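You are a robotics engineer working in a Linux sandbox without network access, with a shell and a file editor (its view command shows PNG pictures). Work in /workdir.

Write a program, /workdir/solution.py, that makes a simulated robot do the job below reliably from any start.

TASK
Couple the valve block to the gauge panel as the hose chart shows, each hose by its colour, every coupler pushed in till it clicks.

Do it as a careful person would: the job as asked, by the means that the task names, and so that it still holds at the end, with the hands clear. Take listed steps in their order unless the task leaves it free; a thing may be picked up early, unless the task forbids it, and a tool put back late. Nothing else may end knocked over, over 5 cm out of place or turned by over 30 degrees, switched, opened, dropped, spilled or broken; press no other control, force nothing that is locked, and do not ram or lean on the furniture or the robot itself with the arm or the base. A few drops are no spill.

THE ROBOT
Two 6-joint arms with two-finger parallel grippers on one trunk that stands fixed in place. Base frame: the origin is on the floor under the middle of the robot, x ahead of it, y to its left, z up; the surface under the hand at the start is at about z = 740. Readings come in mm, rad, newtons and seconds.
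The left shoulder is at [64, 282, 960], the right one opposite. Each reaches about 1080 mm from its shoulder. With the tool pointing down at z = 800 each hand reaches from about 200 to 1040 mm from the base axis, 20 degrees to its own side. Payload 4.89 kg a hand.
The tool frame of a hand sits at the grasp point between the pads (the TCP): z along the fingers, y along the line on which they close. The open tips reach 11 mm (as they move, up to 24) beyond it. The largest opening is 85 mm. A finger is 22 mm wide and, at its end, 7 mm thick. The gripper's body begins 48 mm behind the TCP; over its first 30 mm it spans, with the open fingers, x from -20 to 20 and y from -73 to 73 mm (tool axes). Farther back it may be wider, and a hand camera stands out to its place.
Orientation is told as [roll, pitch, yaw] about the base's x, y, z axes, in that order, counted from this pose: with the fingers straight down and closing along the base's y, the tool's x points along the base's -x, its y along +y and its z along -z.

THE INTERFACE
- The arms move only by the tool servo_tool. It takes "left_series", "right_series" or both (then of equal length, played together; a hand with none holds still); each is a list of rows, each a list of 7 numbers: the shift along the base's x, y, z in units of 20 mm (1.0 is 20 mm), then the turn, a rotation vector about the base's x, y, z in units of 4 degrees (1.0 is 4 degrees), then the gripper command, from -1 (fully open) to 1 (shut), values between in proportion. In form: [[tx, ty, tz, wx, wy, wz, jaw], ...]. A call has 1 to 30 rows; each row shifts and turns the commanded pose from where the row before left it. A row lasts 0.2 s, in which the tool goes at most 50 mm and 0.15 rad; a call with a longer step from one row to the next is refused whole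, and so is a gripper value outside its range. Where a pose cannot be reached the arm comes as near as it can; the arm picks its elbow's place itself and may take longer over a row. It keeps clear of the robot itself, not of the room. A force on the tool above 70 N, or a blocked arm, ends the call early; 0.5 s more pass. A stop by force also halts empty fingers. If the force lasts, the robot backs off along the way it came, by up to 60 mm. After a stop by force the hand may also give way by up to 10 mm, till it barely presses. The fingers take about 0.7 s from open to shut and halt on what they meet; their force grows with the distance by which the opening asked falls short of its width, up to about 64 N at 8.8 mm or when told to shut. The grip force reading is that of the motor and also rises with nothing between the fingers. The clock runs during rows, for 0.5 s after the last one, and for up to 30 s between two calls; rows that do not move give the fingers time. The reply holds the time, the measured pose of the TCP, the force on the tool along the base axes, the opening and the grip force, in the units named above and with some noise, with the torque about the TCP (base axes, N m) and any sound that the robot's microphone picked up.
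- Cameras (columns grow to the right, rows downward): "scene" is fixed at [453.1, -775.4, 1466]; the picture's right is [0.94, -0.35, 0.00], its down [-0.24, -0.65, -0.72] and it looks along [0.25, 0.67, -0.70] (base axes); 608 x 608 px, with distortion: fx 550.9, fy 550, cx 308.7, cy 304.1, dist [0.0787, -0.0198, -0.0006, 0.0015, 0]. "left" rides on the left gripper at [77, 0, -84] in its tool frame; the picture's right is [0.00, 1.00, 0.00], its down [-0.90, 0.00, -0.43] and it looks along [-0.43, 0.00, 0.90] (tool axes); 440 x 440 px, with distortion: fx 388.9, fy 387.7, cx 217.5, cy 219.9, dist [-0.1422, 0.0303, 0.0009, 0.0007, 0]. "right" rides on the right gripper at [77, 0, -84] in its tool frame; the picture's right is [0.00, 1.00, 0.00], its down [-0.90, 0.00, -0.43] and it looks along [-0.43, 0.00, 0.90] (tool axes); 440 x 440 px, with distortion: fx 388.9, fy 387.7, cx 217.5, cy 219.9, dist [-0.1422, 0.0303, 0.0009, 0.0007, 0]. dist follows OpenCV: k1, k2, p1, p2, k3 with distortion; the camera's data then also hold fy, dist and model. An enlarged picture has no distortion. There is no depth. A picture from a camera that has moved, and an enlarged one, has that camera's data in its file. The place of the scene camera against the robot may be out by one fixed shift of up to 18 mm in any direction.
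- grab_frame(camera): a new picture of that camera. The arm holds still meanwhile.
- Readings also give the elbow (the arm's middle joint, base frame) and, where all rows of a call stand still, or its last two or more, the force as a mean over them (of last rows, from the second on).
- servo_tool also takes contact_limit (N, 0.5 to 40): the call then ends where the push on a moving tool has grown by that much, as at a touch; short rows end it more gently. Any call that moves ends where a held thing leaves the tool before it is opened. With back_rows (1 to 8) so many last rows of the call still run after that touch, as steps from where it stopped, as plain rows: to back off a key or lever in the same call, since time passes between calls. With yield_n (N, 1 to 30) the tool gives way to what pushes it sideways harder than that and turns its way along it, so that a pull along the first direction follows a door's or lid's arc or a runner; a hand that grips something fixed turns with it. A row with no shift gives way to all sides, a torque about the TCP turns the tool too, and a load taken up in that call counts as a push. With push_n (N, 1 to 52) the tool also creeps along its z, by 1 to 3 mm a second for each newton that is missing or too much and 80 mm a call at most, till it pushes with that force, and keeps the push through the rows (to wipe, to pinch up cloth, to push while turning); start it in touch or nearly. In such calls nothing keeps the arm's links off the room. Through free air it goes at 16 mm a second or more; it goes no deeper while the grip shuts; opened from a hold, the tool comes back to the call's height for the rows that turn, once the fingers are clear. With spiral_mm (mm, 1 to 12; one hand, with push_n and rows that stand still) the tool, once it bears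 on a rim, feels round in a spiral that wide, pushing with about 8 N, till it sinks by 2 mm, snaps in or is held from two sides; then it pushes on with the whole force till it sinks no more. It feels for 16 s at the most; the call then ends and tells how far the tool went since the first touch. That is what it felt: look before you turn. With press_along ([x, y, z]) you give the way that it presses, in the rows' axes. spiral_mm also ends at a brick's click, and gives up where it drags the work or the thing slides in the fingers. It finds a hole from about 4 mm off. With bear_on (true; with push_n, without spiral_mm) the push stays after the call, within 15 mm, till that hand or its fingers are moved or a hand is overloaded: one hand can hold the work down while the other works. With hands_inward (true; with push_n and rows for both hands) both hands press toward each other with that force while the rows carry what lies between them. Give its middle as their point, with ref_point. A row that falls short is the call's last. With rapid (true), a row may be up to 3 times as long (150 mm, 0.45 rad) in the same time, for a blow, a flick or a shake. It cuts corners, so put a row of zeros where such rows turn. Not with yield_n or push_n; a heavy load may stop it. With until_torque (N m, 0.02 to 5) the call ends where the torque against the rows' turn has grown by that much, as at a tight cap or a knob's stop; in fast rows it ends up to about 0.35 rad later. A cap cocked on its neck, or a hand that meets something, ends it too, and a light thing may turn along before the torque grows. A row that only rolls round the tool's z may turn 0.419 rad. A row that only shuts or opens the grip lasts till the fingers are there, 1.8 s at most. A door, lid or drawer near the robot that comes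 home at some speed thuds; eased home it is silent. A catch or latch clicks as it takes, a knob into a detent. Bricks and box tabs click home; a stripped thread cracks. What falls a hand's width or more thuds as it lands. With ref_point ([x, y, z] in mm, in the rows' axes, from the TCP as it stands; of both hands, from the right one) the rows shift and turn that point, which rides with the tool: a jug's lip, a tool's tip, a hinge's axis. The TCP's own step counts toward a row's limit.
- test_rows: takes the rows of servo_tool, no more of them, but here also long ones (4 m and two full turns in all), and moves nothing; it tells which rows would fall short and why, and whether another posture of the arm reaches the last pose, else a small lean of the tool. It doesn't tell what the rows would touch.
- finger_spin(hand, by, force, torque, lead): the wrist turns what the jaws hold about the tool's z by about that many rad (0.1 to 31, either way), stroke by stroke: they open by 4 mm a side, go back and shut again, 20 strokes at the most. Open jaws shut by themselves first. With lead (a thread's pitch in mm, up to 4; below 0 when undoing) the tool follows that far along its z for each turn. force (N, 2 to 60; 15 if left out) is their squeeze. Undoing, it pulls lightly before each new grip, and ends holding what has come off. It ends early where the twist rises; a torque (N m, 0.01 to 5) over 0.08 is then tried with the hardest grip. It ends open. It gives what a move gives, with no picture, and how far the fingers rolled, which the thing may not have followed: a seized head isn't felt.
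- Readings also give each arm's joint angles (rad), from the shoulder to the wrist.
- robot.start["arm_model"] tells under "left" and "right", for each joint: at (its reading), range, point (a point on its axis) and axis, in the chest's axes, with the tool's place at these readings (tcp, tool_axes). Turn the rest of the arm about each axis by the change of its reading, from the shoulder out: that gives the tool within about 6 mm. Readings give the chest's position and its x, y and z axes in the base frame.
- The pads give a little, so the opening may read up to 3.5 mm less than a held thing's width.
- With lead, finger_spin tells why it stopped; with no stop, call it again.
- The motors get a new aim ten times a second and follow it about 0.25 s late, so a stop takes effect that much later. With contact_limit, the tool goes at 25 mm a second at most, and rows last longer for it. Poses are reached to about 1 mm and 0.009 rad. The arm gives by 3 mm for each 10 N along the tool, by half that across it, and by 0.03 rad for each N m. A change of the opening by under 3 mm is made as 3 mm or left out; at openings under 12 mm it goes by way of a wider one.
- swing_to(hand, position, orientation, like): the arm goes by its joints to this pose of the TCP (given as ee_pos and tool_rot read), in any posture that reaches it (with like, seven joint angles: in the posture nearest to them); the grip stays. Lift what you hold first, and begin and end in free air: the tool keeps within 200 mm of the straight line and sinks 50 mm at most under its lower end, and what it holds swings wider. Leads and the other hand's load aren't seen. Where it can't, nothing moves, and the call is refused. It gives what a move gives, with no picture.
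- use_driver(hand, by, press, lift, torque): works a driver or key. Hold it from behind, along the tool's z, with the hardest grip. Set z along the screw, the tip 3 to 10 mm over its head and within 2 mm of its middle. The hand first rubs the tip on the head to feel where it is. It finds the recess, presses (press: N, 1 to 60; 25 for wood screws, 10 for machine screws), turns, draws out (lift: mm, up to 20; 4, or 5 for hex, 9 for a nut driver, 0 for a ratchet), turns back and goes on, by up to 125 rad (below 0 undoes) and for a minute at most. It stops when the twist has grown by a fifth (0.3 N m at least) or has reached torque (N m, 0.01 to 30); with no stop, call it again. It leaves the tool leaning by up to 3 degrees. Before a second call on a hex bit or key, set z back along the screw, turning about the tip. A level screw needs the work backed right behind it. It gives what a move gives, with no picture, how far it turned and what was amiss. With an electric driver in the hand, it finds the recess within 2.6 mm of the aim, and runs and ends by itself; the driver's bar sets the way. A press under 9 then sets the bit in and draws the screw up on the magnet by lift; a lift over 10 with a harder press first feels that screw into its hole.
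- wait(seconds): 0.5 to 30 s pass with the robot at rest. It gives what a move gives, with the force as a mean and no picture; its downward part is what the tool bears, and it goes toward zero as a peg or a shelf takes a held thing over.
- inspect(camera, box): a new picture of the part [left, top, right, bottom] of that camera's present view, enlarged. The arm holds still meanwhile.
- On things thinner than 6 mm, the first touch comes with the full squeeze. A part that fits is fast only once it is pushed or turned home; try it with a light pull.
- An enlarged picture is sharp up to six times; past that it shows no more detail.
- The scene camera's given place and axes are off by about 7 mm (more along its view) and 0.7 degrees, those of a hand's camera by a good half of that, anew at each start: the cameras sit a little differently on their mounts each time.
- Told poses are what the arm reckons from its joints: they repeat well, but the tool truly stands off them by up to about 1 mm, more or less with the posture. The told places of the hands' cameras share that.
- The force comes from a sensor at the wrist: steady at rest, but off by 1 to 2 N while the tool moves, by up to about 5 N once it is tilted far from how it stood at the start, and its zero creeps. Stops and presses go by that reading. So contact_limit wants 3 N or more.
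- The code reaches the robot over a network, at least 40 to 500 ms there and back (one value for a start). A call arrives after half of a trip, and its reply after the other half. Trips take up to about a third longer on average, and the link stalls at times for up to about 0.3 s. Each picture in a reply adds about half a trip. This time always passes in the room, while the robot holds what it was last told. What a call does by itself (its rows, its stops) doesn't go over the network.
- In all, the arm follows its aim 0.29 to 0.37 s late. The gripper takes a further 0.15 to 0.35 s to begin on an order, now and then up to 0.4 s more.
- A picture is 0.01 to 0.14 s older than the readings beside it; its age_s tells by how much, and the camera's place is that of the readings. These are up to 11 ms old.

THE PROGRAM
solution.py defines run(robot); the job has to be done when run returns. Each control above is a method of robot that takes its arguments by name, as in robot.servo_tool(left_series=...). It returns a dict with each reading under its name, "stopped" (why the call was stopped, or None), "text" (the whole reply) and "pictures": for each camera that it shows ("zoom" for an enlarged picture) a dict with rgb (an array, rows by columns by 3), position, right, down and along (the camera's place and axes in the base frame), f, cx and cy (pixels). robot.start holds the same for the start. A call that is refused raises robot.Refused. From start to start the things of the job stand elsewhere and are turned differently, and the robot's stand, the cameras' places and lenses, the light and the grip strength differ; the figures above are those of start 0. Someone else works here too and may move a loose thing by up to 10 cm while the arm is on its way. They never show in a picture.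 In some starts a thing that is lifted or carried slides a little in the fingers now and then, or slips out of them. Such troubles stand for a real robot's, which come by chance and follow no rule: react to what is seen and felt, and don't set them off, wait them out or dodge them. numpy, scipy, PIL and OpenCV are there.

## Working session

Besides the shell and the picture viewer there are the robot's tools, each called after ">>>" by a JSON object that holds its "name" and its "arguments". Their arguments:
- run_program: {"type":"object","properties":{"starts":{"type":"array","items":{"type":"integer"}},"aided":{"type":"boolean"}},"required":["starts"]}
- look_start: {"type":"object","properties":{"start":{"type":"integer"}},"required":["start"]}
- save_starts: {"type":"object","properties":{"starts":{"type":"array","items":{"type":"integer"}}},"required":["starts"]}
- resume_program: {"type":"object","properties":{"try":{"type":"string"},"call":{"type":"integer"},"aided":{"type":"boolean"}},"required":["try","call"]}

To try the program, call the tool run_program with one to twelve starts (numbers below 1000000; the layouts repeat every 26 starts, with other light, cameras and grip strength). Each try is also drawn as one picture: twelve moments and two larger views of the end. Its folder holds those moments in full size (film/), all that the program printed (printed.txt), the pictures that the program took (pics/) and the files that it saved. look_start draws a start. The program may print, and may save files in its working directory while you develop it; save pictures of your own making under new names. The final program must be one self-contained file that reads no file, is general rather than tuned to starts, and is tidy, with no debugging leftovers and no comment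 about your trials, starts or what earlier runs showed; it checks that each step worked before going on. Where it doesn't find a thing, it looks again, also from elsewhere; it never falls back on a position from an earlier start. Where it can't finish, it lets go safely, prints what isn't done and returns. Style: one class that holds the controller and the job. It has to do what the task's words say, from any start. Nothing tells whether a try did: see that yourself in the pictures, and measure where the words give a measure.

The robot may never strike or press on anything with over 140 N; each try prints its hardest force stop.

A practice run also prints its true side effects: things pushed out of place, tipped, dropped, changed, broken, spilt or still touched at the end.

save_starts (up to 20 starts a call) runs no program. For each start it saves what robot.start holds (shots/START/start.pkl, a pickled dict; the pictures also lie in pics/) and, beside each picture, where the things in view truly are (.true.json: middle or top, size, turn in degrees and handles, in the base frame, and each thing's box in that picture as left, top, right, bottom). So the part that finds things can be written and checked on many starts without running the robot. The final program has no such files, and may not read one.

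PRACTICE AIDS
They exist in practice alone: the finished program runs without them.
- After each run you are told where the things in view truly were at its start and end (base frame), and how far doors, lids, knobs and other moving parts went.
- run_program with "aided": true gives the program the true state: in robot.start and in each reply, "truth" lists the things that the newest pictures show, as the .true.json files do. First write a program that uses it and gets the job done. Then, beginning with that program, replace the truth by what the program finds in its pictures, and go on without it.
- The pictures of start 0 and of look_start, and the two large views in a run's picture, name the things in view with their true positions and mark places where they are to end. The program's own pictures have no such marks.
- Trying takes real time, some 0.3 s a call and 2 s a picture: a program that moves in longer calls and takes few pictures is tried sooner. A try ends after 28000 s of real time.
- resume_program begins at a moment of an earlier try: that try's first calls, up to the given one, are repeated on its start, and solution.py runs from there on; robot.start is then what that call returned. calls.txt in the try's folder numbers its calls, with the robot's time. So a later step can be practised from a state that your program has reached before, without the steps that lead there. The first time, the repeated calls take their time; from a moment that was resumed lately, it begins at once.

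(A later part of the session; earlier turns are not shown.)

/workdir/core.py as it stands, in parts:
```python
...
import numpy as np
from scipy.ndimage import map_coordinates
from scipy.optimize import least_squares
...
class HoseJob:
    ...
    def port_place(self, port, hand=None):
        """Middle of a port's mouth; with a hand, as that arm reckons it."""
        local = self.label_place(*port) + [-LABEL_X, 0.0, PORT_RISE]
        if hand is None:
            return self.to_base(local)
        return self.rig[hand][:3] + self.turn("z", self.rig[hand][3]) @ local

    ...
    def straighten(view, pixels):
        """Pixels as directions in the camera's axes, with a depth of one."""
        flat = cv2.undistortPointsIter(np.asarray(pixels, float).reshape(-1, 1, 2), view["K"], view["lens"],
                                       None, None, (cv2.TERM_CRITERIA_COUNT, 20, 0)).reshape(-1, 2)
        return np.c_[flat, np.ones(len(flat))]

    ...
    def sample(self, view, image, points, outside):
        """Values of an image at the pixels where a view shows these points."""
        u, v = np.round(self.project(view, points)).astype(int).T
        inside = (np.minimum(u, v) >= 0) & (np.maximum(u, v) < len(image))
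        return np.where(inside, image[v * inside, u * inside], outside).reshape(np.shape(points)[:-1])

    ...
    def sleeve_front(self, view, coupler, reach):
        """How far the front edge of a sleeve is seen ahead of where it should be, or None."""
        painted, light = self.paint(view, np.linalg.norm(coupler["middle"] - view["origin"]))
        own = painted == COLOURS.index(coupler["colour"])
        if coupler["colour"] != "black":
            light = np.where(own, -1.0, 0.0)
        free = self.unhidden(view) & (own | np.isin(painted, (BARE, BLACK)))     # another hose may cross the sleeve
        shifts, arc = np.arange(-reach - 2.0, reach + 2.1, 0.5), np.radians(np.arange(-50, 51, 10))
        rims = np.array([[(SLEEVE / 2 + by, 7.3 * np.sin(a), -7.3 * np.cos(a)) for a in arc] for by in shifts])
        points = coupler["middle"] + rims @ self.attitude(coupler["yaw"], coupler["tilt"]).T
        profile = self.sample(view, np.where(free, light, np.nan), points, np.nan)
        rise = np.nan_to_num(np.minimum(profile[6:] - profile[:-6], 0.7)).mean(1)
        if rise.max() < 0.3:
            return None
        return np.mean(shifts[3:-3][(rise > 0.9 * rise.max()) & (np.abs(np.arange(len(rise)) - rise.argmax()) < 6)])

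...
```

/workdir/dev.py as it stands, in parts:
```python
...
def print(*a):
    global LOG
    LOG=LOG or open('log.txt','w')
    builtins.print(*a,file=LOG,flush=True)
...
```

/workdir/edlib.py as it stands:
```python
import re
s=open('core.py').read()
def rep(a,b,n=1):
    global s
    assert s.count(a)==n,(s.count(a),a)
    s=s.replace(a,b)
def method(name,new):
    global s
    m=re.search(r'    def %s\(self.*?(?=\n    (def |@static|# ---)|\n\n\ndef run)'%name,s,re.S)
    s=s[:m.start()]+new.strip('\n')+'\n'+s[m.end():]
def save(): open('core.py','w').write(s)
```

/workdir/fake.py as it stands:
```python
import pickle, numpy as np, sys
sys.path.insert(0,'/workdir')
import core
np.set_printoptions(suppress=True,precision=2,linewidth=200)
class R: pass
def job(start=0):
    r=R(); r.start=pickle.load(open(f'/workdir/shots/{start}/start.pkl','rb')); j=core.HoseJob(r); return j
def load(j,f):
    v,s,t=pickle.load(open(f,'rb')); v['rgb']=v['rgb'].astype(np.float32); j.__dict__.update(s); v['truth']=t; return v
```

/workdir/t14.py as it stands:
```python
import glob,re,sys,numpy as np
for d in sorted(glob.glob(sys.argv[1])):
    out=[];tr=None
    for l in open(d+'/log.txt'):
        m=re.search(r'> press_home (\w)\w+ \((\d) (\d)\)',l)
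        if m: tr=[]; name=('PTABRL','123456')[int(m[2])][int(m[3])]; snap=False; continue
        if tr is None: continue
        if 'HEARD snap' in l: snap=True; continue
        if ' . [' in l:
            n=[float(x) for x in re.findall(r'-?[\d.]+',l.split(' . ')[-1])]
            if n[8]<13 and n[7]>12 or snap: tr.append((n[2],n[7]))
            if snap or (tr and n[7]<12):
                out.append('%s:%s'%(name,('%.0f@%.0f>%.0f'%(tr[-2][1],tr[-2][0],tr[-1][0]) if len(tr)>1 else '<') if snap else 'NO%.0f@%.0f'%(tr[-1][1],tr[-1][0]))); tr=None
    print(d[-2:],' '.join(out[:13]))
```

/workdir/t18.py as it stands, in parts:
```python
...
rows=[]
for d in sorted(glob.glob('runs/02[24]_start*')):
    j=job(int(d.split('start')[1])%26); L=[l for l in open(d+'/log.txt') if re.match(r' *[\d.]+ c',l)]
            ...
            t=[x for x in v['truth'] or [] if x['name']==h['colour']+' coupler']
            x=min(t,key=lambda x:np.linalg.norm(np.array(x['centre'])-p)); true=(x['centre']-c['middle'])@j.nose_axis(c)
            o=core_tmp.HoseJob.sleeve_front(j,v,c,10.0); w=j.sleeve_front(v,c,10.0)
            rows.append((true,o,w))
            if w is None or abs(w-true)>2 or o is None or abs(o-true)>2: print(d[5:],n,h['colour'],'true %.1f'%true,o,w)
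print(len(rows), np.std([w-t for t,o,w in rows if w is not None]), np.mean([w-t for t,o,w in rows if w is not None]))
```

```bash
cd /workdir && awk '$1+0>770 && $1+0<1430' runs/025_start45/log.txt | grep -vE 'hang True|hang False|cpu 0\.[0-9]+$' | cut -c1-230 | head -150
```

```text
 770.8 c339 v82      HEARD thud
 775.1 c339 v82      !! ['heard: thud', 'stopped in row 16 (right hand): the held thing left the tool; the commanded pose is now the measured one']
 775.1 c340 v82  > recover
 780.2 c342 v82  > work_on red
 780.2 c342 v82    > hoist left
 826.4 c346 v82    > take_hanging right [698.2 219.8 901.4]
 840.7 c358 v89      hangfit (-60.6 -3.4 0.86 -0.25) [-0.3  0.2 -1.3] [-25.3 275.2 175.6] 28
 840.7 c359 v89  > recover
 846.5 c361 v89  > work_on red
 846.5 c361 v89    > hoist left
 864.5 c365 v89    > take_hanging right [698.2 219.8 901.4]
 878.8 c377 v96      hangfit (-61.8 -54.7 0.66 -0.13) [-0.9  0.5 -1.1] [-34.2 302.2 175.6] 28
 895.6 c383 v96  > work_on red
 895.6 c383 v96    > plug right (1 2)
 901.6 c386 v97      inhand [ 4.5 -0.3  0.8] 0 w 16.0
 909.1 c389 v97        . [ 0.5  0.1 -3.2] [-30.  -33.7] [ 0.5 -0.3  0.9] 16.0
 915.5 c390 v97        !! ['the right tool went since the first touch: [-0.8, -0.7, -0.3]', 'stopped in row 2 (right hand): it sank and bears again, or is held from two sides; the commanded pose is now the measured one']
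 915.5 c390 v97        . [-0.1 -0.2 -3.1] [-30.4 -33.8] [ 0.1  0.1 -0.4] 16.0
 917.1 c391 v97      > sweep_mouth right [822.9 -45.3 826.5] -30 -33.0 [ 0.9 -0.5 -0. ]
 927.5 c397 v97        . [-1.6  1.3  4.3] [-29.9 -33.1] [ 0.  -0.4  0.7] 16.0
 929.1 c398 v97      > sweep_mouth right [822.9 -45.3 826.5] -30 -33.0 [0.5 0.9 0. ]
 941.0 c404 v97        . [ 9.1 12.5 -3.5] [-28.7 -33.6] [0.3 3.7 0.7] 16.0
 958.6 c405 v97        !! ['the right tool went since the first touch: [1.8, 0.1, -4.7]']
 958.6 c405 v97        . [12.  11.5 -7.6] [-28.8 -36.1] [1.6 1.2 5.9] 16.0
 960.1 c406 v97          . [11.7 11.7 -7.6] [-29.1 -36.1] [-0.5 -3.   6.7] 16.0
 961.5 c407 v97          . [11.3 10.3 -7.7] [-28.7 -36.1] [4.3 3.9 5.5] 16.0
 962.7 c408 v97          . [11.3 10.3 -7.7] [-28.9 -36.1] [ 1.2 -0.7  6.1] 16.0
 962.7 c408 v97      > press_home right (1 2) [843.8 -40.5 822.4] -30 57.0
 964.7 c409 v97        . [ 0.2 15.9  3. ] [-28.9 -36.1] [-0.2  0.  -0.6] 25.5
 966.9 c410 v97        . [ 5.9 13.2 30.9] [-29.9 -32.6] [-0.6 -0.1 -0.9] 25.5
 968.7 c411 v97        . [ 5.9 13.3 30.9] [-30.  -32.7] [-0.4 -0.3 -0.5] 3.7
 970.5 c412 v97        . [ 5.8 13.2 30.9] [-30.  -32.7] [-0.4 -0.4 -0.9] 25.5
 972.3 c413 v97        . [-19.4  27.9  58.3] [-29.9 -32.7] [ 0.  -0.5 -0.8] 25.5
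 974.2 c414 v97        . [-52.7  47.1 116.9] [-30.  -32.7] [ 0.2 -0.8 -1.2] 25.5
 974.2 c415 v97  > recover
 979.2 c417 v97  > work_on red
 979.2 c417 v97    > hoist left
 979.2 c418 v97      HEARD thud
1016.4 c421 v97    > take_hanging right [698.2 219.8 901.4]
1021.2 c424 v99      swinging
1030.2 c428 v101      swinging
1045.5 c439 v107      hangfit (-56.6 54.1 0.95 -0.21) [-0.4 -1.4 -1.6] [  8.7 266.1 176.6] 33
1045.5 c440 v107  > recover
1051.3 c442 v107  > work_on red
1051.3 c442 v107    > lay_down left
1080.2 c449 v107  > work_on red
1100.5 c462 v113      err [1.4 2.2 0.4] -90.3 94
1100.5 c462 v113      rig [ 94. 365.   8.] -106 0
1100.5 c462 v113    > pick left {red [792.4 285.2 749.4] 0.00 -106.3 1.17 0.98 0.01 True} 30
1122.3 c472 v114  < work_on True cpu 2.1
1122.3 c472 v114  > work_on red
1122.3 c472 v114    > hoist left
1161.6 c475 v114    > take_hanging right [698.2 219.8 901.4]
1175.9 c487 v121      hangfit (-48.8 19.6 0.92 -0.11) [-0.7 -1.6 -1.2] [-36.3 268.2 169.6] 40
1175.9 c488 v121  > recover
1181.8 c490 v121  > work_on red
1181.8 c490 v121    > hoist left
1201.3 c494 v121    > take_hanging right [698.2 219.8 901.4]
1215.5 c506 v128      hangfit (-50.0 -29.7 0.73 -0.23) [-1.6 -0.2 -1. ] [-48.2 306.3 169.6] 40
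1215.5 c507 v128  > recover
1221.5 c509 v128  > work_on red
1221.5 c509 v128    > hoist left
1243.2 c513 v128    > take_hanging right [698.2 219.8 901.4]
1257.3 c525 v135      hangfit (-50.2 78.1 0.85 -0.27) [-0.4 -1.6 -0.6] [ 10.7 252.1 168.6] 39
1275.5 c531 v135  > work_on red
1275.5 c531 v135    > plug right (1 2)
1282.0 c534 v136      inhand [-1.6  0.5  0.4] 0 w 16.0
1289.4 c537 v136        . [ 0.3  0.1 -1.5] [-30.1 -40.6] [-0.4 -0.5  0.9] 16.0
1294.6 c538 v136        !! ['the right tool went since the first touch: [-2.7, 1.3, -5.9]', 'stopped in row 2 (right hand): it sank and bears again, or is held from two sides; the commanded pose is now the measured one']
1294.6 c538 v136        . [-2.2  1.2 -7.3] [-30.3 -41. ] [-0.3  0.2  0. ] 16.0
1296.0 c539 v136          . [-2.1  1.2 -7.3] [-30.5 -40.9] [-3.9 -4.3  0.4] 16.0
1297.4 c540 v136          . [-2.1  1.1 -7.2] [-30.2 -41. ] [ 4.5  4.1 -1. ] 16.0
1298.7 c541 v136          . [-2.1  1.1 -7.2] [-30.3 -41. ] [1.  0.8 0.1] 16.0
1298.7 c541 v136      > press_home right (1 2) [836.4 -53.2 822.9] -30 50.0
1300.5 c542 v136        . [-10.5   5.9   9. ] [-30.3 -41. ] [ 0.3  0.1 -0.2] 25.5
1302.5 c543 v136        . [-0.3  0.5 35.2] [-30.2 -40. ] [-0.6  0.7 -0.9] 25.5
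1304.3 c544 v136        . [-0.4  0.3 35.4] [-30.3 -40. ] [-0.2 -0.1  0. ] 9.2
1306.5 c545 v136        . [-0.5  0.8 34. ] [-30.2 -40.8] [-1.6 -2.1 22.8] 9.2
1308.8 c546 v136        . [-2.   1.7 33.2] [-30.2 -40.6] [-4.4 -1.5 24.5] 9.2
1311.0 c547 v136        . [ 1.5 -0.  31.8] [-30.3 -41.4] [ 1.8 -4.5 26.4] 9.2
1313.3 c548 v136        . [-0.9  1.6 31.1] [-30.3 -41. ] [-3.3 -1.7 30.8] 9.2
1315.5 c549 v136        . [ 0.9  0.7 30.9] [-30.2 -41.5] [ 1.3 -3.8 33.1] 9.2
1317.7 c550 v136        . [-0.6  1.2 30.3] [-30.3 -41.2] [-3.7 -2.  37.1] 9.2
1320.0 c551 v136        . [ 1.1  0.5 29.7] [-30.4 -41.8] [ 0.9 -4.1 40.4] 9.2
1321.6 c552 v136        . [ 0.6  0.5 30. ] [-29.9 -40.4] [3.4 0.1 6.5] 9.2
1321.6 c552 v136        > draw_out right (1 2) -30 50.0 5.0
1323.6 c553 v136          . [ 0.4  0.5 30.3] [-30.1 -40.4] [-0.1  0.1 -0.6] 25.2
1326.0 c554 v136          . [-9.4  4.9  2.6] [-30.1 -39.4] [ 0.3 -0.1  0.3] 25.2
1328.5 c555 v136          . [-9.2  5.2  3. ] [-29.9 -39.4] [1.4 0.9 1.1] 16.0
1330.3 c556 v136          . [-9.2  5.1  3.1] [-29.7 -39.3] [ 3.4  3.9 -5. ] 16.0
1332.1 c557 v136          . [-9.4  5.1  5.4] [-29.5 -39.2] [ 4.1  3.9 -8.4] 16.0
1333.9 c558 v136          . [-9.4  4.2 13.9] [-29.9 -39.6] [ 0.6 -0.2 -1.2] 16.0
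1335.8 c559 v136          . [-9.4  4.3 18.8] [-29.8 -39.6] [-0.1 -0.3 -1.1] 16.0
1345.5 c560 v136          . [ -9.4   4.3 236.7] [-29.8 -39.6] [ 0.  -0.2 -1. ] 16.0
1345.5 c561 v136  > recover
1345.5 c561 v136  > work_on red
1345.5 c561 v136    > plug right (1 2)
1350.5 c564 v137      inhand [ 1.  -0.4 -0.1] 17 w 16.0
1358.1 c567 v137        . [-0.5 -0.1  0.2] [-30.  -40.4] [0.1 0.  1.7] 16.0
1370.4 c568 v137        !! ['the right tool went since the first touch: [6.0, -0.5, -10.3]', 'stopped in row 2 (right hand): it sank and bears again, or is held from two sides; the commanded pose is now the measured one']
1370.4 c568 v137        . [ 7.4 -1.  -9.2] [-29.7 -42.9] [ 0.4 -0.3  2.3] 16.0
1371.8 c569 v137          . [ 9.   1.  -9.3] [-29.7 -42.9] [-0.3 -1.   2.2] 16.0
1373.3 c570 v137          . [ 7.4 -2.  -9.4] [-29.6 -42.9] [1.7 2.2 2.7] 16.0
1374.5 c571 v137          . [ 7.6 -1.5 -9.5] [-29.7 -42.9] [ 0.  -0.7  3. ] 16.0
1376.1 c572 v137      > sweep_mouth right [821.2 -44.3 827.9] -30 -40.0 [ 0.9 -0.5 -0. ]
1388.5 c578 v137        . [-1.6  1.3 -0.2] [-30.2 -40.5] [0.  0.6 0.6] 16.0
1404.0 c579 v137        !! ['the right tool went since the first touch: [-6.1, 4.5, -6.6]', 'stopped in row 2 (right hand): it sank and bears again, or is held from two sides; the commanded pose is now the measured one']
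1404.0 c579 v137        . [-4.5  2.7 -4.3] [-32.5 -47. ] [-2.  -0.3  1.7] 16.0
1405.5 c580 v137          . [-4.6  2.7 -4.3] [-32.8 -47. ] [-3.9 -3.8  2.3] 16.0
1406.9 c581 v137          . [-4.6  2.7 -4.1] [-32.2 -47.1] [3.  4.1 2. ] 16.0
1408.1 c582 v137          . [-4.6  2.6 -4.1] [-32.5 -47.1] [0.6 0.8 2.5] 16.0
1408.1 c582 v137      > press_home right (1 2) [836.5 -53.1 826. ] -30 50.0
1409.8 c583 v137        . [-14.9   9.2   6.8] [-32.4 -47.1] [ 0.1 -0.1  0.3] 25.2
1412.0 c584 v137        . [ 0.1  0.4 39. ] [-30.  -39.9] [-0.4  0.2 -1.1] 25.2
1418.0 c585 v137        . [ 0.2  0.4 39. ] [-30.2 -39.9] [-0.8  0.1 -0.7] 4.4
1419.6 c586 v137        . [ 0.2  0.6 39. ] [-30.1 -39.9] [-0.3  0.2 -0.6] 26.5
1421.4 c587 v137        . [-28.1  16.9  61.4] [-30.1 -39.9] [ 0.  -0.6 -0.3] 26.5
1423.2 c588 v137        . [-67.3  39.4 115.3] [-30.1 -39.9] [ 0.2 -0.3  0. ] 26.5
1423.2 c589 v137  > recover
1427.5 c591 v137  > work_on red
1427.5 c591 v137    > lay_down left
```

```bash
cd /workdir && python t14.py 'runs/025_start*' | cut -c1-700
```

```text
26 5:< A:27@32>28 4:26@29>28 L:< 1:30@31>27 T:24@33>30 3:20@32>30 P:< 6:30@31>28 R:NO40@29 R:26@34>30 2:29@31>28 B:23@33>30
31 4:< L:< 5:< A:< 1:29@31>27 T:31@35>30 6:32@30>27 R:< 3:22@33>30 P:24@33>30 2:< B:23@32>30
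33 4:24@30>28 L:28@31>28 5:21@34>30 A:27@32>27 2:21@34>32 B:24@31>30 1:23@31>30 T:< 6:32@31>29 R:25@31>28 3:21@30>28 P:20@32>30
34 5:< A:25@34>28 4:22@33>29 L:28@31>28 6:< R:< 2:23@33>29 B:27@30>27 1:< T:26@32>28 3:21@34>30 P:27@32>28
35 5:19@29>28 A:29@31>27 4:22@33>29 L:24@33>28 6:22@34>30 R:28@32>27 1:25@31>28 T:25@29>27 3:27@31>28 P:17@33>29 2:27@32>27 B:<
37 5:31@30>28 A:NO42@31 A:31@33>29 4:32@31>27 L:25@31>29 6:< R:26@30>28 2:23@34>29 B:< 1:19@32>30 T:30@34>29 3:26@33>28 P:<
38 4:30@30>27 L:27@32>28 5:24@31>30 A:24@33>28 6:26@32>28 R:26@32>28 1:27@30>28 T:28@32>28 3:23@34>31 P:21@32>30 2:23@30>28 B:<
40 6:< R:25@31>29 4:< L:NO40@30 L:29@30>27 5:< A:30@34>28 1:29@30>27 T:21@31>29 3:20@34>31 P:33@31>28 2:27@31>27 B:31@33>28
42 4:30@32>28 L:22@31>29 5:< A:< 6:24@30>28 R:< 1:28@32>27 T:< 3:25@32>31 P:31@31>28 2:32@31>28 B:29@32>28
43 4:27@32>27 L:32@34>29 6:< R:< 5:20@31>29 A:38@32>28 2:28@32>27 B:26@34>30 1:34@31>28 T:< 3:NO42@31 P:28@30>28 3:30@31>28
45 4:26@32>28 L:< 5:22@34>29 A:< 1:< T:< 3:NO40@30 6:20@33>30 R:< 2:19@32>30 B:26@30>27 3:NO39@31
47 4:24@34>30 L:26@33>28 5:< A:19@33>29 6:17@31>30 R:29@32>28 2:22@31>30 B:21@33>30 1:18@33>31 T:< 3:31@30>27 P:<
```

```bash
cd /workdir && cat vw.py | head -30; python vw.py runs/025_start45 3 440 96 135 136 203 && ls runs/025_start45/pics | grep scene | wc -l && awk '$1+0>1980' runs/025_start45/log.txt | grep -vE 'hang True|hang False|cpu 0\.[0-9]+$' | cut -c1-200 | head -50
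```

```text
# usage: vw.py rundir cols size n n n...  (v/a.png: pictures, with paint if P in env)
import sys,os,cv2
from fake import *
d=sys.argv[1]; cols,size=int(sys.argv[2]),int(sys.argv[3]); j=job(int(d.split('start')[1].strip('/'))%26)
pal=np.array([[255,0,0],[255,128,0],[255,255,0],[0,200,0],[0,0,255],[0,0,0],[90,90,90],[200,200,200]],np.uint8)
ims=[]
for n in sys.argv[4:]:
    v=load(j,f'{d}/v{int(n):03d}.pkl'); l=[v['rgb'].astype(np.uint8)]
    if os.environ.get('P'): l.append(pal[j.paint(v,v['origin'][2]-740)])
    for im in l:
        im=cv2.resize(im,(size,size),interpolation=cv2.INTER_AREA if size<len(im) else cv2.INTER_CUBIC)[...,::-1].copy(); cv2.putText(im,n,(4,14),0,0.5,(0,255,255),1); ims.append(im)
while len(ims)%cols: ims.append(np.zeros_like(ims[0]))
cv2.imwrite('v/a.png',np.vstack([np.hstack(ims[i:i+cols]) for i in range(0,len(ims),cols)]))
82
1991.4 c836 v189  doubtful set()
1991.4 c836 v189  > work_on red
2014.2 c850 v195      err [-0.2 -0.8  0.4] 180.0 90
2014.2 c850 v195      rig [-52. 405.   8.] 31 0
2014.2 c850 v195    > pick left {red [645.8 324.2 749.4] 0.00 31.0 5.2 0.97 -0.06 True} 35
2031.0 c859 v196  < work_on True cpu 2.1
2031.0 c859 v196  > work_on red
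2031.0 c859 v196    > hoist left
2067.9 c862 v196    > take_hanging right [698.2 219.8 901.4]
2082.1 c874 v203      hangfit (-73.0 16.6 0.81 -0.19) [-0.3 -1.  -0.9] [-52.3 271.3 177.6] 17
2098.8 c880 v203  > work_on red
2098.8 c880 v203    > plug right (1 2)
2105.6 c883 v204      inhand [-1.4  0.5  0.2] 1 w 16.0
2113.1 c886 v204        . [0.1 0.1 2.3] [ 80.1 -40.2] [-1.5 -0.4  0.3] 16.0
2127.7 c887 v204        !! ['the right tool went since the first touch: [0.4, -0.1, -10.1]', 'stopped in row 2 (right hand): it sank and bears again, or is held from two sides; the commanded pose is n
2127.7 c887 v204        . [ 0.  -0.  -7.9] [ 81.  -40.5] [-0.6  0.8 -0.4] 16.0
2129.2 c888 v204          . [-0.1  0.  -7.9] [ 80.9 -40.5] [ 6.5  1.4 -2.1] 16.0
2130.7 c889 v204          . [ 0.  -0.  -7.9] [ 81.2 -40.4] [-8.5  0.9 -0.2] 16.0
2131.9 c890 v204          . [ 0.  -0.  -7.8] [ 81.1 -40.4] [-2.5  0.1 -2. ] 16.0
2131.9 c890 v204      > press_home right (1 2) [836.5 -53.1 822.3] 80 50.0
2133.6 c891 v204        . [-1.4 -9.8  9. ] [ 81.1 -40.3] [-1.3  0.6 -1.7] 25.5
2135.6 c892 v204        . [-0.4  0.4 34.6] [ 80.  -40.1] [-0.4 -0.5 -2.8] 25.5
2137.5 c893 v204        . [-0.4  0.4 34.7] [ 80.  -40.1] [-1.3 -0.2 -2.5] 9.2
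2139.7 c894 v204        . [-0.1 -0.8 33.4] [ 80.1 -41.1] [-4.4  1.5 21.5] 9.2
2141.9 c895 v204        . [ 0.1 -2.1 32.7] [ 80.1 -40.9] [-6.  -0.4 25.8] 9.2
2144.1 c896 v204        . [ 0.5  1.4 31.4] [ 80.2 -41.8] [-6.6  4.7 27.1] 9.2
2146.3 c897 v204        . [-0.  -1.  31.1] [ 80.2 -41.2] [-7.9  0.7 31.4] 9.2
2148.6 c898 v204        . [ 0.3  1.2 30.9] [ 80.3 -41.9] [-7.   4.5 34.3] 9.2
2150.8 c899 v204        . [ 0.3 -0.3 31. ] [ 80.3 -41.7] [-9.   1.4 39.1] 9.2
2152.4 c900 v204        . [-0.   0.2 32.4] [ 80.1 -40.6] [-2.6  1.2  6.1] 9.2
2152.4 c900 v204        > draw_out right (1 2) 80 50.0 5.0
2154.4 c901 v204          . [-0.1  0.1 32.4] [ 80.1 -40.7] [-0.3 -0.1 -2.8] 24.5
2156.8 c902 v204          . [ -1.2 -10.5   3.8] [ 80.1 -39. ] [-1.   0.2  1.7] 24.8
2158.8 c903 v204          . [ -1.6 -10.3   4.2] [ 80.2 -39.5] [-0.6  1.3  2.9] 16.0
2160.6 c904 v204          . [ -1.7 -10.2   4.3] [ 80.  -39.1] [ 0.2 -0.3 -7. ] 16.0
2162.6 c905 v204          . [-1.6 -9.7 11.4] [ 79.9 -39.5] [-2.   0.5 -1.3] 16.0
2164.4 c906 v204          . [-1.8 -9.8 14.3] [ 79.9 -39.5] [-0.5  1.  -3. ] 16.0
2166.2 c907 v204          . [-1.7 -9.5 18.3] [ 79.9 -39.5] [-0.6  0.  -2.5] 16.0
2176.0 c908 v204          . [ -1.8  -9.7 236.5] [ 79.9 -39.5] [-0.6  0.3 -2.6] 16.0
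2176.0 c909 v204  > recover
2176.0 c909 v204  > work_on red
2176.0 c910 v204  END real 4282.6
```

View /workdir/v/a.png

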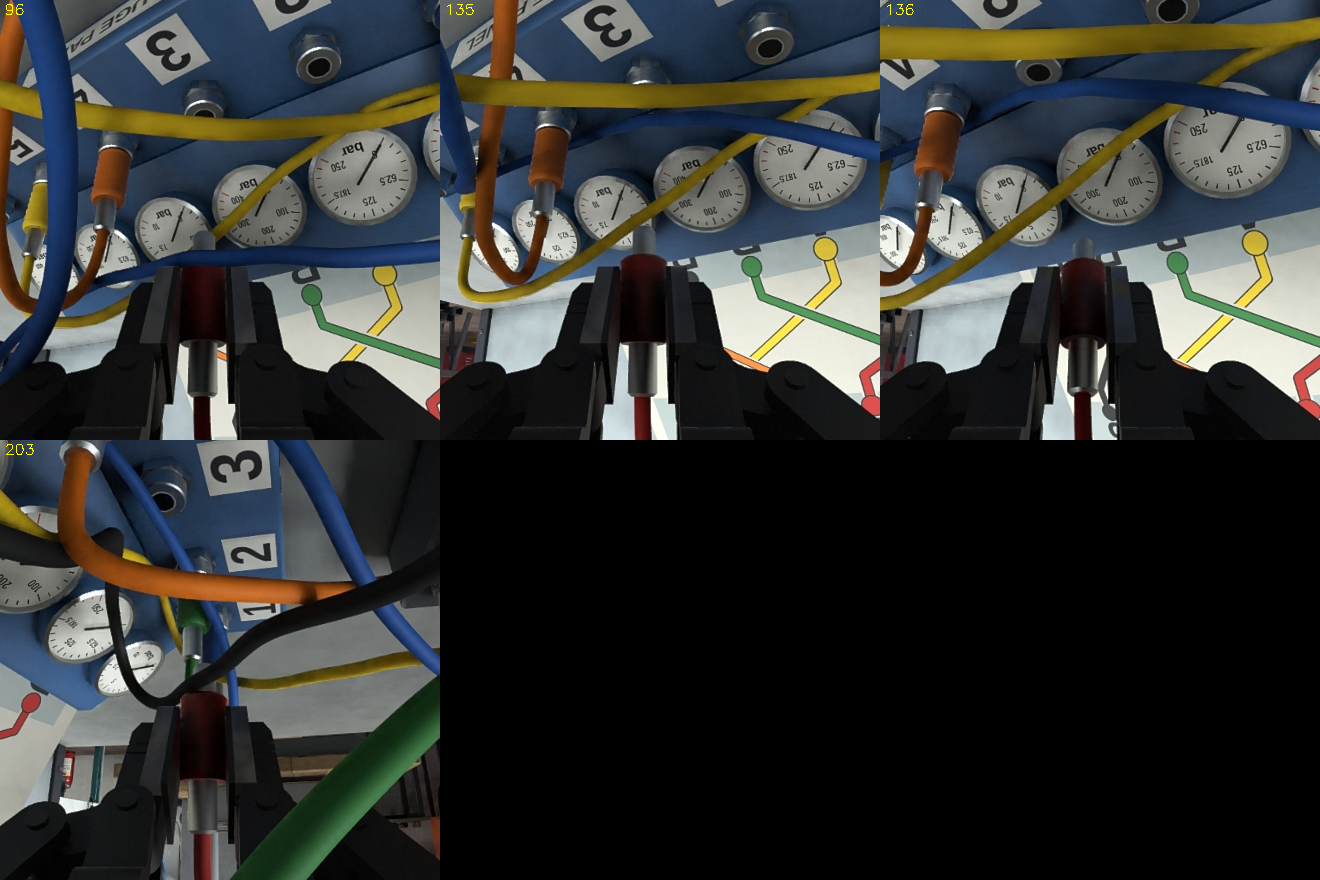

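```bash
cd /workdir && grep -E 'sleeve_front' runs/025_start45/log.txt | awk '$1+0>890 && $1+0<905'; echo ---43; awk '$1+0>1175 && $1+0<1345' runs/025_start43/log.txt | grep -vE 'hang True|hang False|hangfit' | cut -c1-170 | head -64; echo ---31; awk '$1+0>500 && $1+0<640' runs/025_start31/log.txt | grep -vE 'hang True|hang False|hangfit' | cut -c1-200 | tail -42
```

```text
 901.6 c386 v97      < sleeve_front -5.5 cpu 0.01
---43
1176.0 c582 v131  < work_on True cpu 0.70
1176.0 c582 v131  > work_on red
1176.0 c582 v131    > plug left (1 2)
1182.0 c585 v132      < sleeve_front -1.00 cpu 0.02
1182.0 c585 v132      inhand [-0.3 -0.1  0.7] 1 w 16.0
1188.5 c588 v132        . [-0.3 -0.2 -3.7] [-70. -33.] [ 0.2 -1.4  2.2] 16.0
1203.6 c589 v132        !! ['the left tool went since the first touch: [-3.4, -0.6, -1.3]', 'stopped in row 2 (left hand): it sank and bears again, or is held from two si
1203.6 c589 v132        . [-0.3 -0.7 -4.5] [-70.8 -34.3] [ 0.6 -1.4  2.7] 16.0
1204.8 c590 v132          . [-0.2 -0.7 -4.5] [-71.  -34.2] [-5.6 -1.3  2.5] 16.0
1205.9 c591 v132          . [-0.2 -0.7 -4.4] [-70.7 -34.5] [ 4.4 -0.7  2.6] 16.0
1206.9 c592 v132          . [-0.3 -0.7 -4.3] [-70.9 -34.3] [-1.9 -0.2  4.1] 16.0
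1206.9 c592 v132        < held_sideways True cpu 0.01
1206.9 c592 v132      < enter_bore True cpu 0.06
1206.9 c592 v132      > press_home left (1 2) [785.9  97.1 826.3] -70 57.0
1208.7 c593 v132        . [-5.4 10.3 13. ] [-71.  -34.2] [-0.2 -0.7  1.8] 24.4
1210.5 c594 v132        . [-0.6  0.1 37.9] [-69.8 -33.3] [-0.1  0.  -0.1] 24.8
1212.1 c595 v132        . [-0.5  0.2 37.9] [-69.8 -33.3] [ 0.3 -0.1  0.3] 9.2
1214.1 c596 v132        . [-0.2  0.7 34.7] [-69.9 -34.1] [-1.2 -1.3 22.4] 9.2
1216.0 c597 v132        . [-0.4  2.4 33.1] [-69.9 -33.9] [-4.6  1.2 25.2] 9.2
1218.0 c598 v132        . [ 0.2  0.8 32.9] [-69.8 -34.3] [-2.4 -0.7 28.5] 9.2
1220.0 c599 v132        . [-0.3  2.4 31.6] [-69.9 -34.1] [-5.   3.1 31.2] 9.2
1222.0 c600 v132        . [-0.1  1.5 31.3] [-69.9 -34.2] [-4.2  1.4 34.7] 9.2
1224.2 c601 v132        . [-0.4  2.2 30.9] [-70.  -34.3] [-7.6  3.1 38.6] 9.2
1226.2 c602 v132        . [-0.1  1.8 30.6] [-70.  -34.2] [-7.5  2.6 42.2] 9.2
1227.6 c603 v132        . [-0.3  1.7 30.7] [-69.7 -33.3] [-2.6  4.4  3.3] 9.2
1227.6 c603 v132        > draw_out left (1 2) -70 57.0 5.0
1229.4 c604 v132          . [-0.3  1.8 30.7] [-69.7 -33.3] [ 0.  -0.9  0.6] 24.4
1231.5 c605 v132          . [-2.4  8.9 10.3] [-70.1 -32.7] [ 2.1 -1.5  8.3] 24.8
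1233.4 c606 v132          . [-2.7  9.4 11.3] [-70.4 -32.6] [2.5 0.2 8.8] 16.4
1235.0 c607 v132          . [-2.9  9.2 11.5] [-70.4 -32.4] [3.7 0.2 1.1] 16.4
1236.6 c608 v132          . [-3.3  9.4 11.7] [-70.4 -32.2] [ 3.1  0.5 -4.4] 16.0
1238.2 c609 v132          . [-3.5  9.4 14.8] [-70.2 -32.5] [ 0.3  1.6 -9.4] 16.0
1239.8 c610 v132          . [-3.7  9.  22.9] [-70.2 -33. ] [-0.1 -0.1 -0.3] 16.0
1241.3 c611 v132          . [-4.1  8.5 26.8] [-70.2 -33. ] [ 0.2 -0.3 -0.5] 16.0
1242.9 c612 v132          . [-3.8  9.2 31. ] [-70.2 -33. ] [-0.2 -0.1  0. ] 16.0
1244.5 c613 v132          . [-4.   8.8 34.9] [-70.2 -33. ] [ 0.2 -0.1 -0.3] 16.0
1245.9 c614 v132          . [-3.9  8.8 35. ] [-70.2 -33. ] [ 0.1 -0.6  0. ] 24.8
1248.1 c615 v132          . [-2.7 11.3 10.3] [-69.9 -32.7] [ 1.5 -0.7  6.2] 24.8
1250.1 c616 v132          . [-2.3 11.5 11.5] [-69.9 -32.6] [ 3.  -1.2  7.9] 9.2
1250.1 c617 v132  > recover
1255.5 c619 v132  > work_on red
1255.5 c619 v132    > plug right (0 0)
1274.8 c624 v133      < sleeve_front 0.50 cpu 0.01
1274.8 c624 v133      inhand [-1.   0.4 -0.2] 1 w 16.0
1281.4 c627 v133        . [ 0.1  0.6 -6.5] [ -0.3 -55.3] [-1.  -0.7 -0.5] 16.0
1282.6 c628 v133          . [ 0.1  0.7 -6.5] [ -0.1 -55. ] [-2.3 -6.3 -1.5] 16.0
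1283.8 c629 v133          . [ 0.   0.6 -6.4] [  0.5 -55.2] [ 1.7  6.3 -2.5] 16.0
1284.8 c630 v133          . [ 0.   0.6 -6.4] [  0.1 -55. ] [-1.7  0.9 -2.1] 16.0
1284.8 c630 v133        < held_sideways True cpu 0.01
1284.8 c630 v133      < enter_bore True cpu 0.01
1284.8 c630 v133      > press_home right (0 0) [648.  184.8 831.2] 0 35
1286.1 c631 v133        . [-6.3  0.2  8.6] [  0.1 -55. ] [-1.8 -0.3  1.4] 24.8
1287.9 c632 v133        . [-0.6  0.7 36.9] [ -0.3 -54.9] [-1.7 -0.5  1.2] 24.8
1289.5 c633 v133        . [-0.6  0.7 37. ] [ -0.3 -54.9] [-1.4 -0.3  0.9] 9.2
1291.5 c634 v133        . [-1.4  1.3 35.7] [ -0.6 -56.2] [-2.5 -1.7 25.7] 9.2
1293.5 c635 v133        . [-2.1  1.1 34.4] [ -0.5 -56.3] [-4.1 -1.8 28.4] 9.2
1295.5 c636 v133        . [ 0.4  0.4 33.1] [ -0.7 -56.7] [ 1.3 -2.  29.2] 9.2
1297.5 c637 v133        . [-1.6  0.8 30.1] [ -0.6 -56.4] [-2.5 -1.6 27.6] 9.2
1297.5 c638 v133        HEARD snap
1299.4 c638 v133        . [-0.2  0.4 27.5] [ -0.6 -56.8] [ 1.  -1.5 29.9] 9.2
1301.4 c639 v133        . [-1.4  0.6 27.6] [ -0.6 -56.8] [-1.4 -2.1 33.5] 9.2
1302.6 c640 v133        . [-1.3  0.7 27.4] [ -0.3 -55.1] [-3.4  0.   3.6] 9.2
1304.0 c641 v133        . [-0.1  0.1 25.8] [ -0.3 -55.1] [-1.8 -0.5  1. ] 25.6
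1305.6 c642 v133        . [-38.1   0.2  39.4] [  0.3 -54.8] [-1.4 -0.9  1.2] 25.6
---31
 512.9 c269 v71        . [-11.6  -0.2  11.1] [  0.  -33.2] [ 0.8 -0.9  1.5] 25.6
 514.6 c270 v71        . [-0.1 -0.4 36.5] [ -0.  -32.7] [ 0.5 -1.1  0.8] 25.6
 516.1 c271 v71        . [ 0.  -0.4 36.5] [  0.  -32.7] [ 0.5 -0.8  1. ] 9.2
 518.0 c272 v71        . [-0.2 -0.1 35.5] [ -0.1 -33.4] [-1.4 -3.1 23.1] 9.2
 520.0 c273 v71        . [-1.7 -0.1 34.8] [ -0.2 -33.4] [-2.5 -3.1 26.1] 9.2
 521.9 c274 v71        . [ 1.8 -0.9 33.8] [ -0.2 -34.1] [ 3.6 -3.1 26.7] 9.2
 523.8 c275 v71        . [-1.  -0.4 32.5] [ -0.2 -33.6] [-2.7 -4.2 28.7] 9.2
 525.7 c276 v71        . [ 1.6 -0.7 30.7] [ -0.2 -34.3] [ 3.6 -3.1 29.4] 9.2
 525.7 c277 v71        HEARD snap
 527.6 c277 v71        . [-0.8 -0.4 27.3] [ -0.3 -33.6] [-1.9 -4.8 28.9] 9.2
 529.6 c278 v71        . [ 0.5 -0.4 27.1] [ -0.2 -34.1] [ 1.3 -2.7 31. ] 9.2
 530.7 c279 v71        . [ 0.6 -0.4 27.2] [ -0.2 -33.3] [ 0.1 -1.6  9.1] 9.2
 532.4 c280 v71        . [ 0.6 -0.4 27.1] [ -0.2 -33.3] [ 0.6 -1.   1.5] 25.6
 533.9 c281 v71        . [-29.   -0.8  48.5] [ -0.1 -32.6] [ 0.9 -1.   1.3] 25.6
 535.6 c282 v71        . [-67.6  -0.7 107.7] [ -0.1 -32.6] [ 0.8 -1.1  1.3] 25.6
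 535.6 c283 v71  < work_on True cpu 0.12
 535.6 c283 v71  > work_on blue
 535.6 c283 v71    > plug left (0 1)
 553.1 c288 v72      < sleeve_front None cpu 0.01
 553.1 c288 v72      inhand [-11.5   0.4   2.4] 11 w 16.1
 560.1 c291 v72        . [  0.6  -0.4 -11.3] [  0.1 -55.4] [-2.8 -2.9 -0.1] 16.1
 561.2 c292 v72          . [  0.6   2.4 -11. ] [  0.1 -55.3] [-3.  -3.5  1.9] 16.1
 562.3 c293 v72          . [  0.6  -1.8 -11.1] [  0.3 -55.3] [-2.6 -1.2  2. ] 16.1
 563.2 c294 v72          . [  0.2   0.1 -10.9] [  0.  -55.2] [-3.7 -3.4  2.6] 16.1
 563.2 c294 v72        < held_sideways False cpu 0.01
 563.2 c294 v72      < enter_bore False cpu 0.01
 564.5 c295 v72      > sweep_mouth left [678.   38.8 833. ] 0 -55.0 [1. 0. 0.]
 575.9 c301 v72        . [ -2.   -0.  -11.5] [ -0.2 -55.9] [-3.5 -2.2  0. ] 16.1
 575.9 c301 v72      < enter_bore False cpu 0.00
 577.3 c302 v72      > sweep_mouth left [678.   38.8 833. ] 0 -55.0 [0. 1. 0.]
 588.5 c308 v72        . [  2.8   0.1 -11.3] [  0.3 -55.7] [-3.2 -3.3  0.4] 16.1
 589.6 c309 v72          . [  2.2   2.6 -11. ] [  0.3 -55.2] [-3.1 -2.4 -0.5] 16.1
 590.8 c310 v72          . [  2.5  -1.8 -11.1] [  0.3 -55.4] [-2.3 -1.2  1.4] 16.1
 591.7 c311 v72          . [  2.   -0.5 -11. ] [  0.1 -55.4] [-2.7 -3.1  1.8] 16.1
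 591.7 c311 v72        < held_sideways False cpu 0.01
 591.7 c311 v72      < enter_bore False cpu 0.01
 601.7 c314 v72  > recover
 601.7 c314 v72  > work_on blue
 601.7 c314 v72    > lay_down left
 619.7 c319 v72  < work_on True cpu 0.04
 619.7 c319 v72  > work_on blue
 630.7 c321 v72    HEARD thud
```

```bash
cd /workdir && cat > ed9.py <<'EOF'
from edlib import *
rep('''        shifts, arc = np.arange(-reach - 2.0, reach + 2.1, 0.5), np.radians(np.arange(-50, 51, 10))
''','''        shifts, arc = np.arange(-reach - 2.0, reach + 2.1, 0.5), np.radians(np.arange(-50, 51, 10))
''')
rep('''        profile = self.sample(view, np.where(free, light, np.nan), points, np.nan)
        rise = np.nan_to_num(np.minimum(profile[6:] - profile[:-6], 0.7)).mean(1)
''','''        profile, clear = self.sample(view, light, points, 0.0), minimum_filter1d(self.sample(view, free, points, False), 17, 0)
        rise = (np.minimum(profile[6:] - profile[:-6], 0.7) * clear[3:-3]).mean(1)
''')
rep("from scipy.ndimage import map_coordinates","from scipy.ndimage import map_coordinates, minimum_filter1d")
save()
EOF
cp core.py core_tmp.py; python ed9.py; sed -i "s/runs\/02\[24\]_start/runs\/02[245]_start/; s/true=(x\['centre'\]-c\['middle'\])@j.nose_axis(c)/true=(x['centre']-c['middle'])@j.nose_axis(c)+1.5/; s/if w is None or abs(w-true)>2 or o is None or abs(o-true)>2/if abs(true)<50 and (w is None or abs(w-true)>2.5 or o is None or abs(o-true)>2.5 or abs(true)>2.5)/" t18.py; python t18.py
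```

```text
022_start27 175 black true 1.0 None None
022_start28 63 blue true -2.8 -2.5 -2.0
022_start28 101 green true 0.9 None None
022_start28 102 green true -0.3 0.0 None
022_start30 122 red true 1.2 None None
022_start31 64 yellow true -6.6 -3.25 -3.5
022_start31 101 yellow true -5.0 -5.75 -5.75
022_start31 178 green true -5.0 -3.0 -4.0
022_start33 122 green true -0.8 None None
022_start36 89 green true -0.9 1.0 None
022_start39 42 red true 0.3 None None
022_start44 69 red true -1.1 None None
024_start27 153 red true 0.0 None None
024_start31 87 blue true -4.0 -2.0 -2.0
024_start31 127 red true -0.1 None None
024_start32 107 red true 1.5 1.5 None
024_start38 112 green true 1.6 -1.25 None
025_start26 118 green true -1.5 None None
025_start31 71 blue true -10.0 None None
025_start35 96 red true 0.7 None None
025_start38 119 green true 1.3 -1.25 None
025_start40 66 orange true 3.0 2.25 2.25
025_start40 120 red true 1.0 -1.0 None
025_start42 119 red true 0.4 0.0 None
025_start43 68 black true 3.2 1.5 1.0
025_start45 96 red true 0.5 -5.5 None
025_start45 136 red true 5.0 2.5 3.25
387 18.850666977739788 2.113202164624838
```

```bash
cd /workdir && cat > t19.py <<'EOF'
from fake import *
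from core import *
j=job(45%26); d='runs/025_start45'
V={n:load(j,f'{d}/v{n:03d}.pkl') for n in (135,136,203)}
def rays(n,px): v=V[n]; return v['origin'], j.straighten(v,np.array(px,float))@v['axes']
H={136:[(110,120),(140,103),(180,91),(230,87),(300,95)],135:[(150,140),(190,126),(240,118),(300,122),(370,137)]}
line=np.array([(110,12),(140,45),(165,80),(190,120),(207,160)],float)
line=np.vstack([np.linspace(a,b,30) for a,b in zip(line[:-1],line[1:])])
o2,r2=rays(203,line); m=j.port_place((1,2))
for n in H:
    o,r=rays(n,H[n])
    for a in r:
        best=None
        for b in r2:
            t,res=np.linalg.lstsq(np.c_[a,-b],o2-o,rcond=None)[:2]
            if best is None or res[0]<best[0]: best=(res[0],o+t[0]*a-m)
        print(n,np.sqrt(best[0]).round(1),best[1].round(1))
EOF
python t19.py
```

```text
136 1.9 [ -1.6 -22.6  13.8]
136 0.0 [-2.5 -6.7 13.4]
136 0.0 [-11.   17.7  26.5]
136 5.6 [-7.1 32.9 29.2]
136 20.0 [ 4.7 50.  30.9]
135 4.0 [  3.7 -33.7   7.2]
135 0.0 [-3.1 -6.6 14.7]
135 0.1 [-11.4  20.2  27.6]
135 11.2 [-3.4 38.9 31.1]
135 29.8 [ 7.7 59.4 37.5]
```

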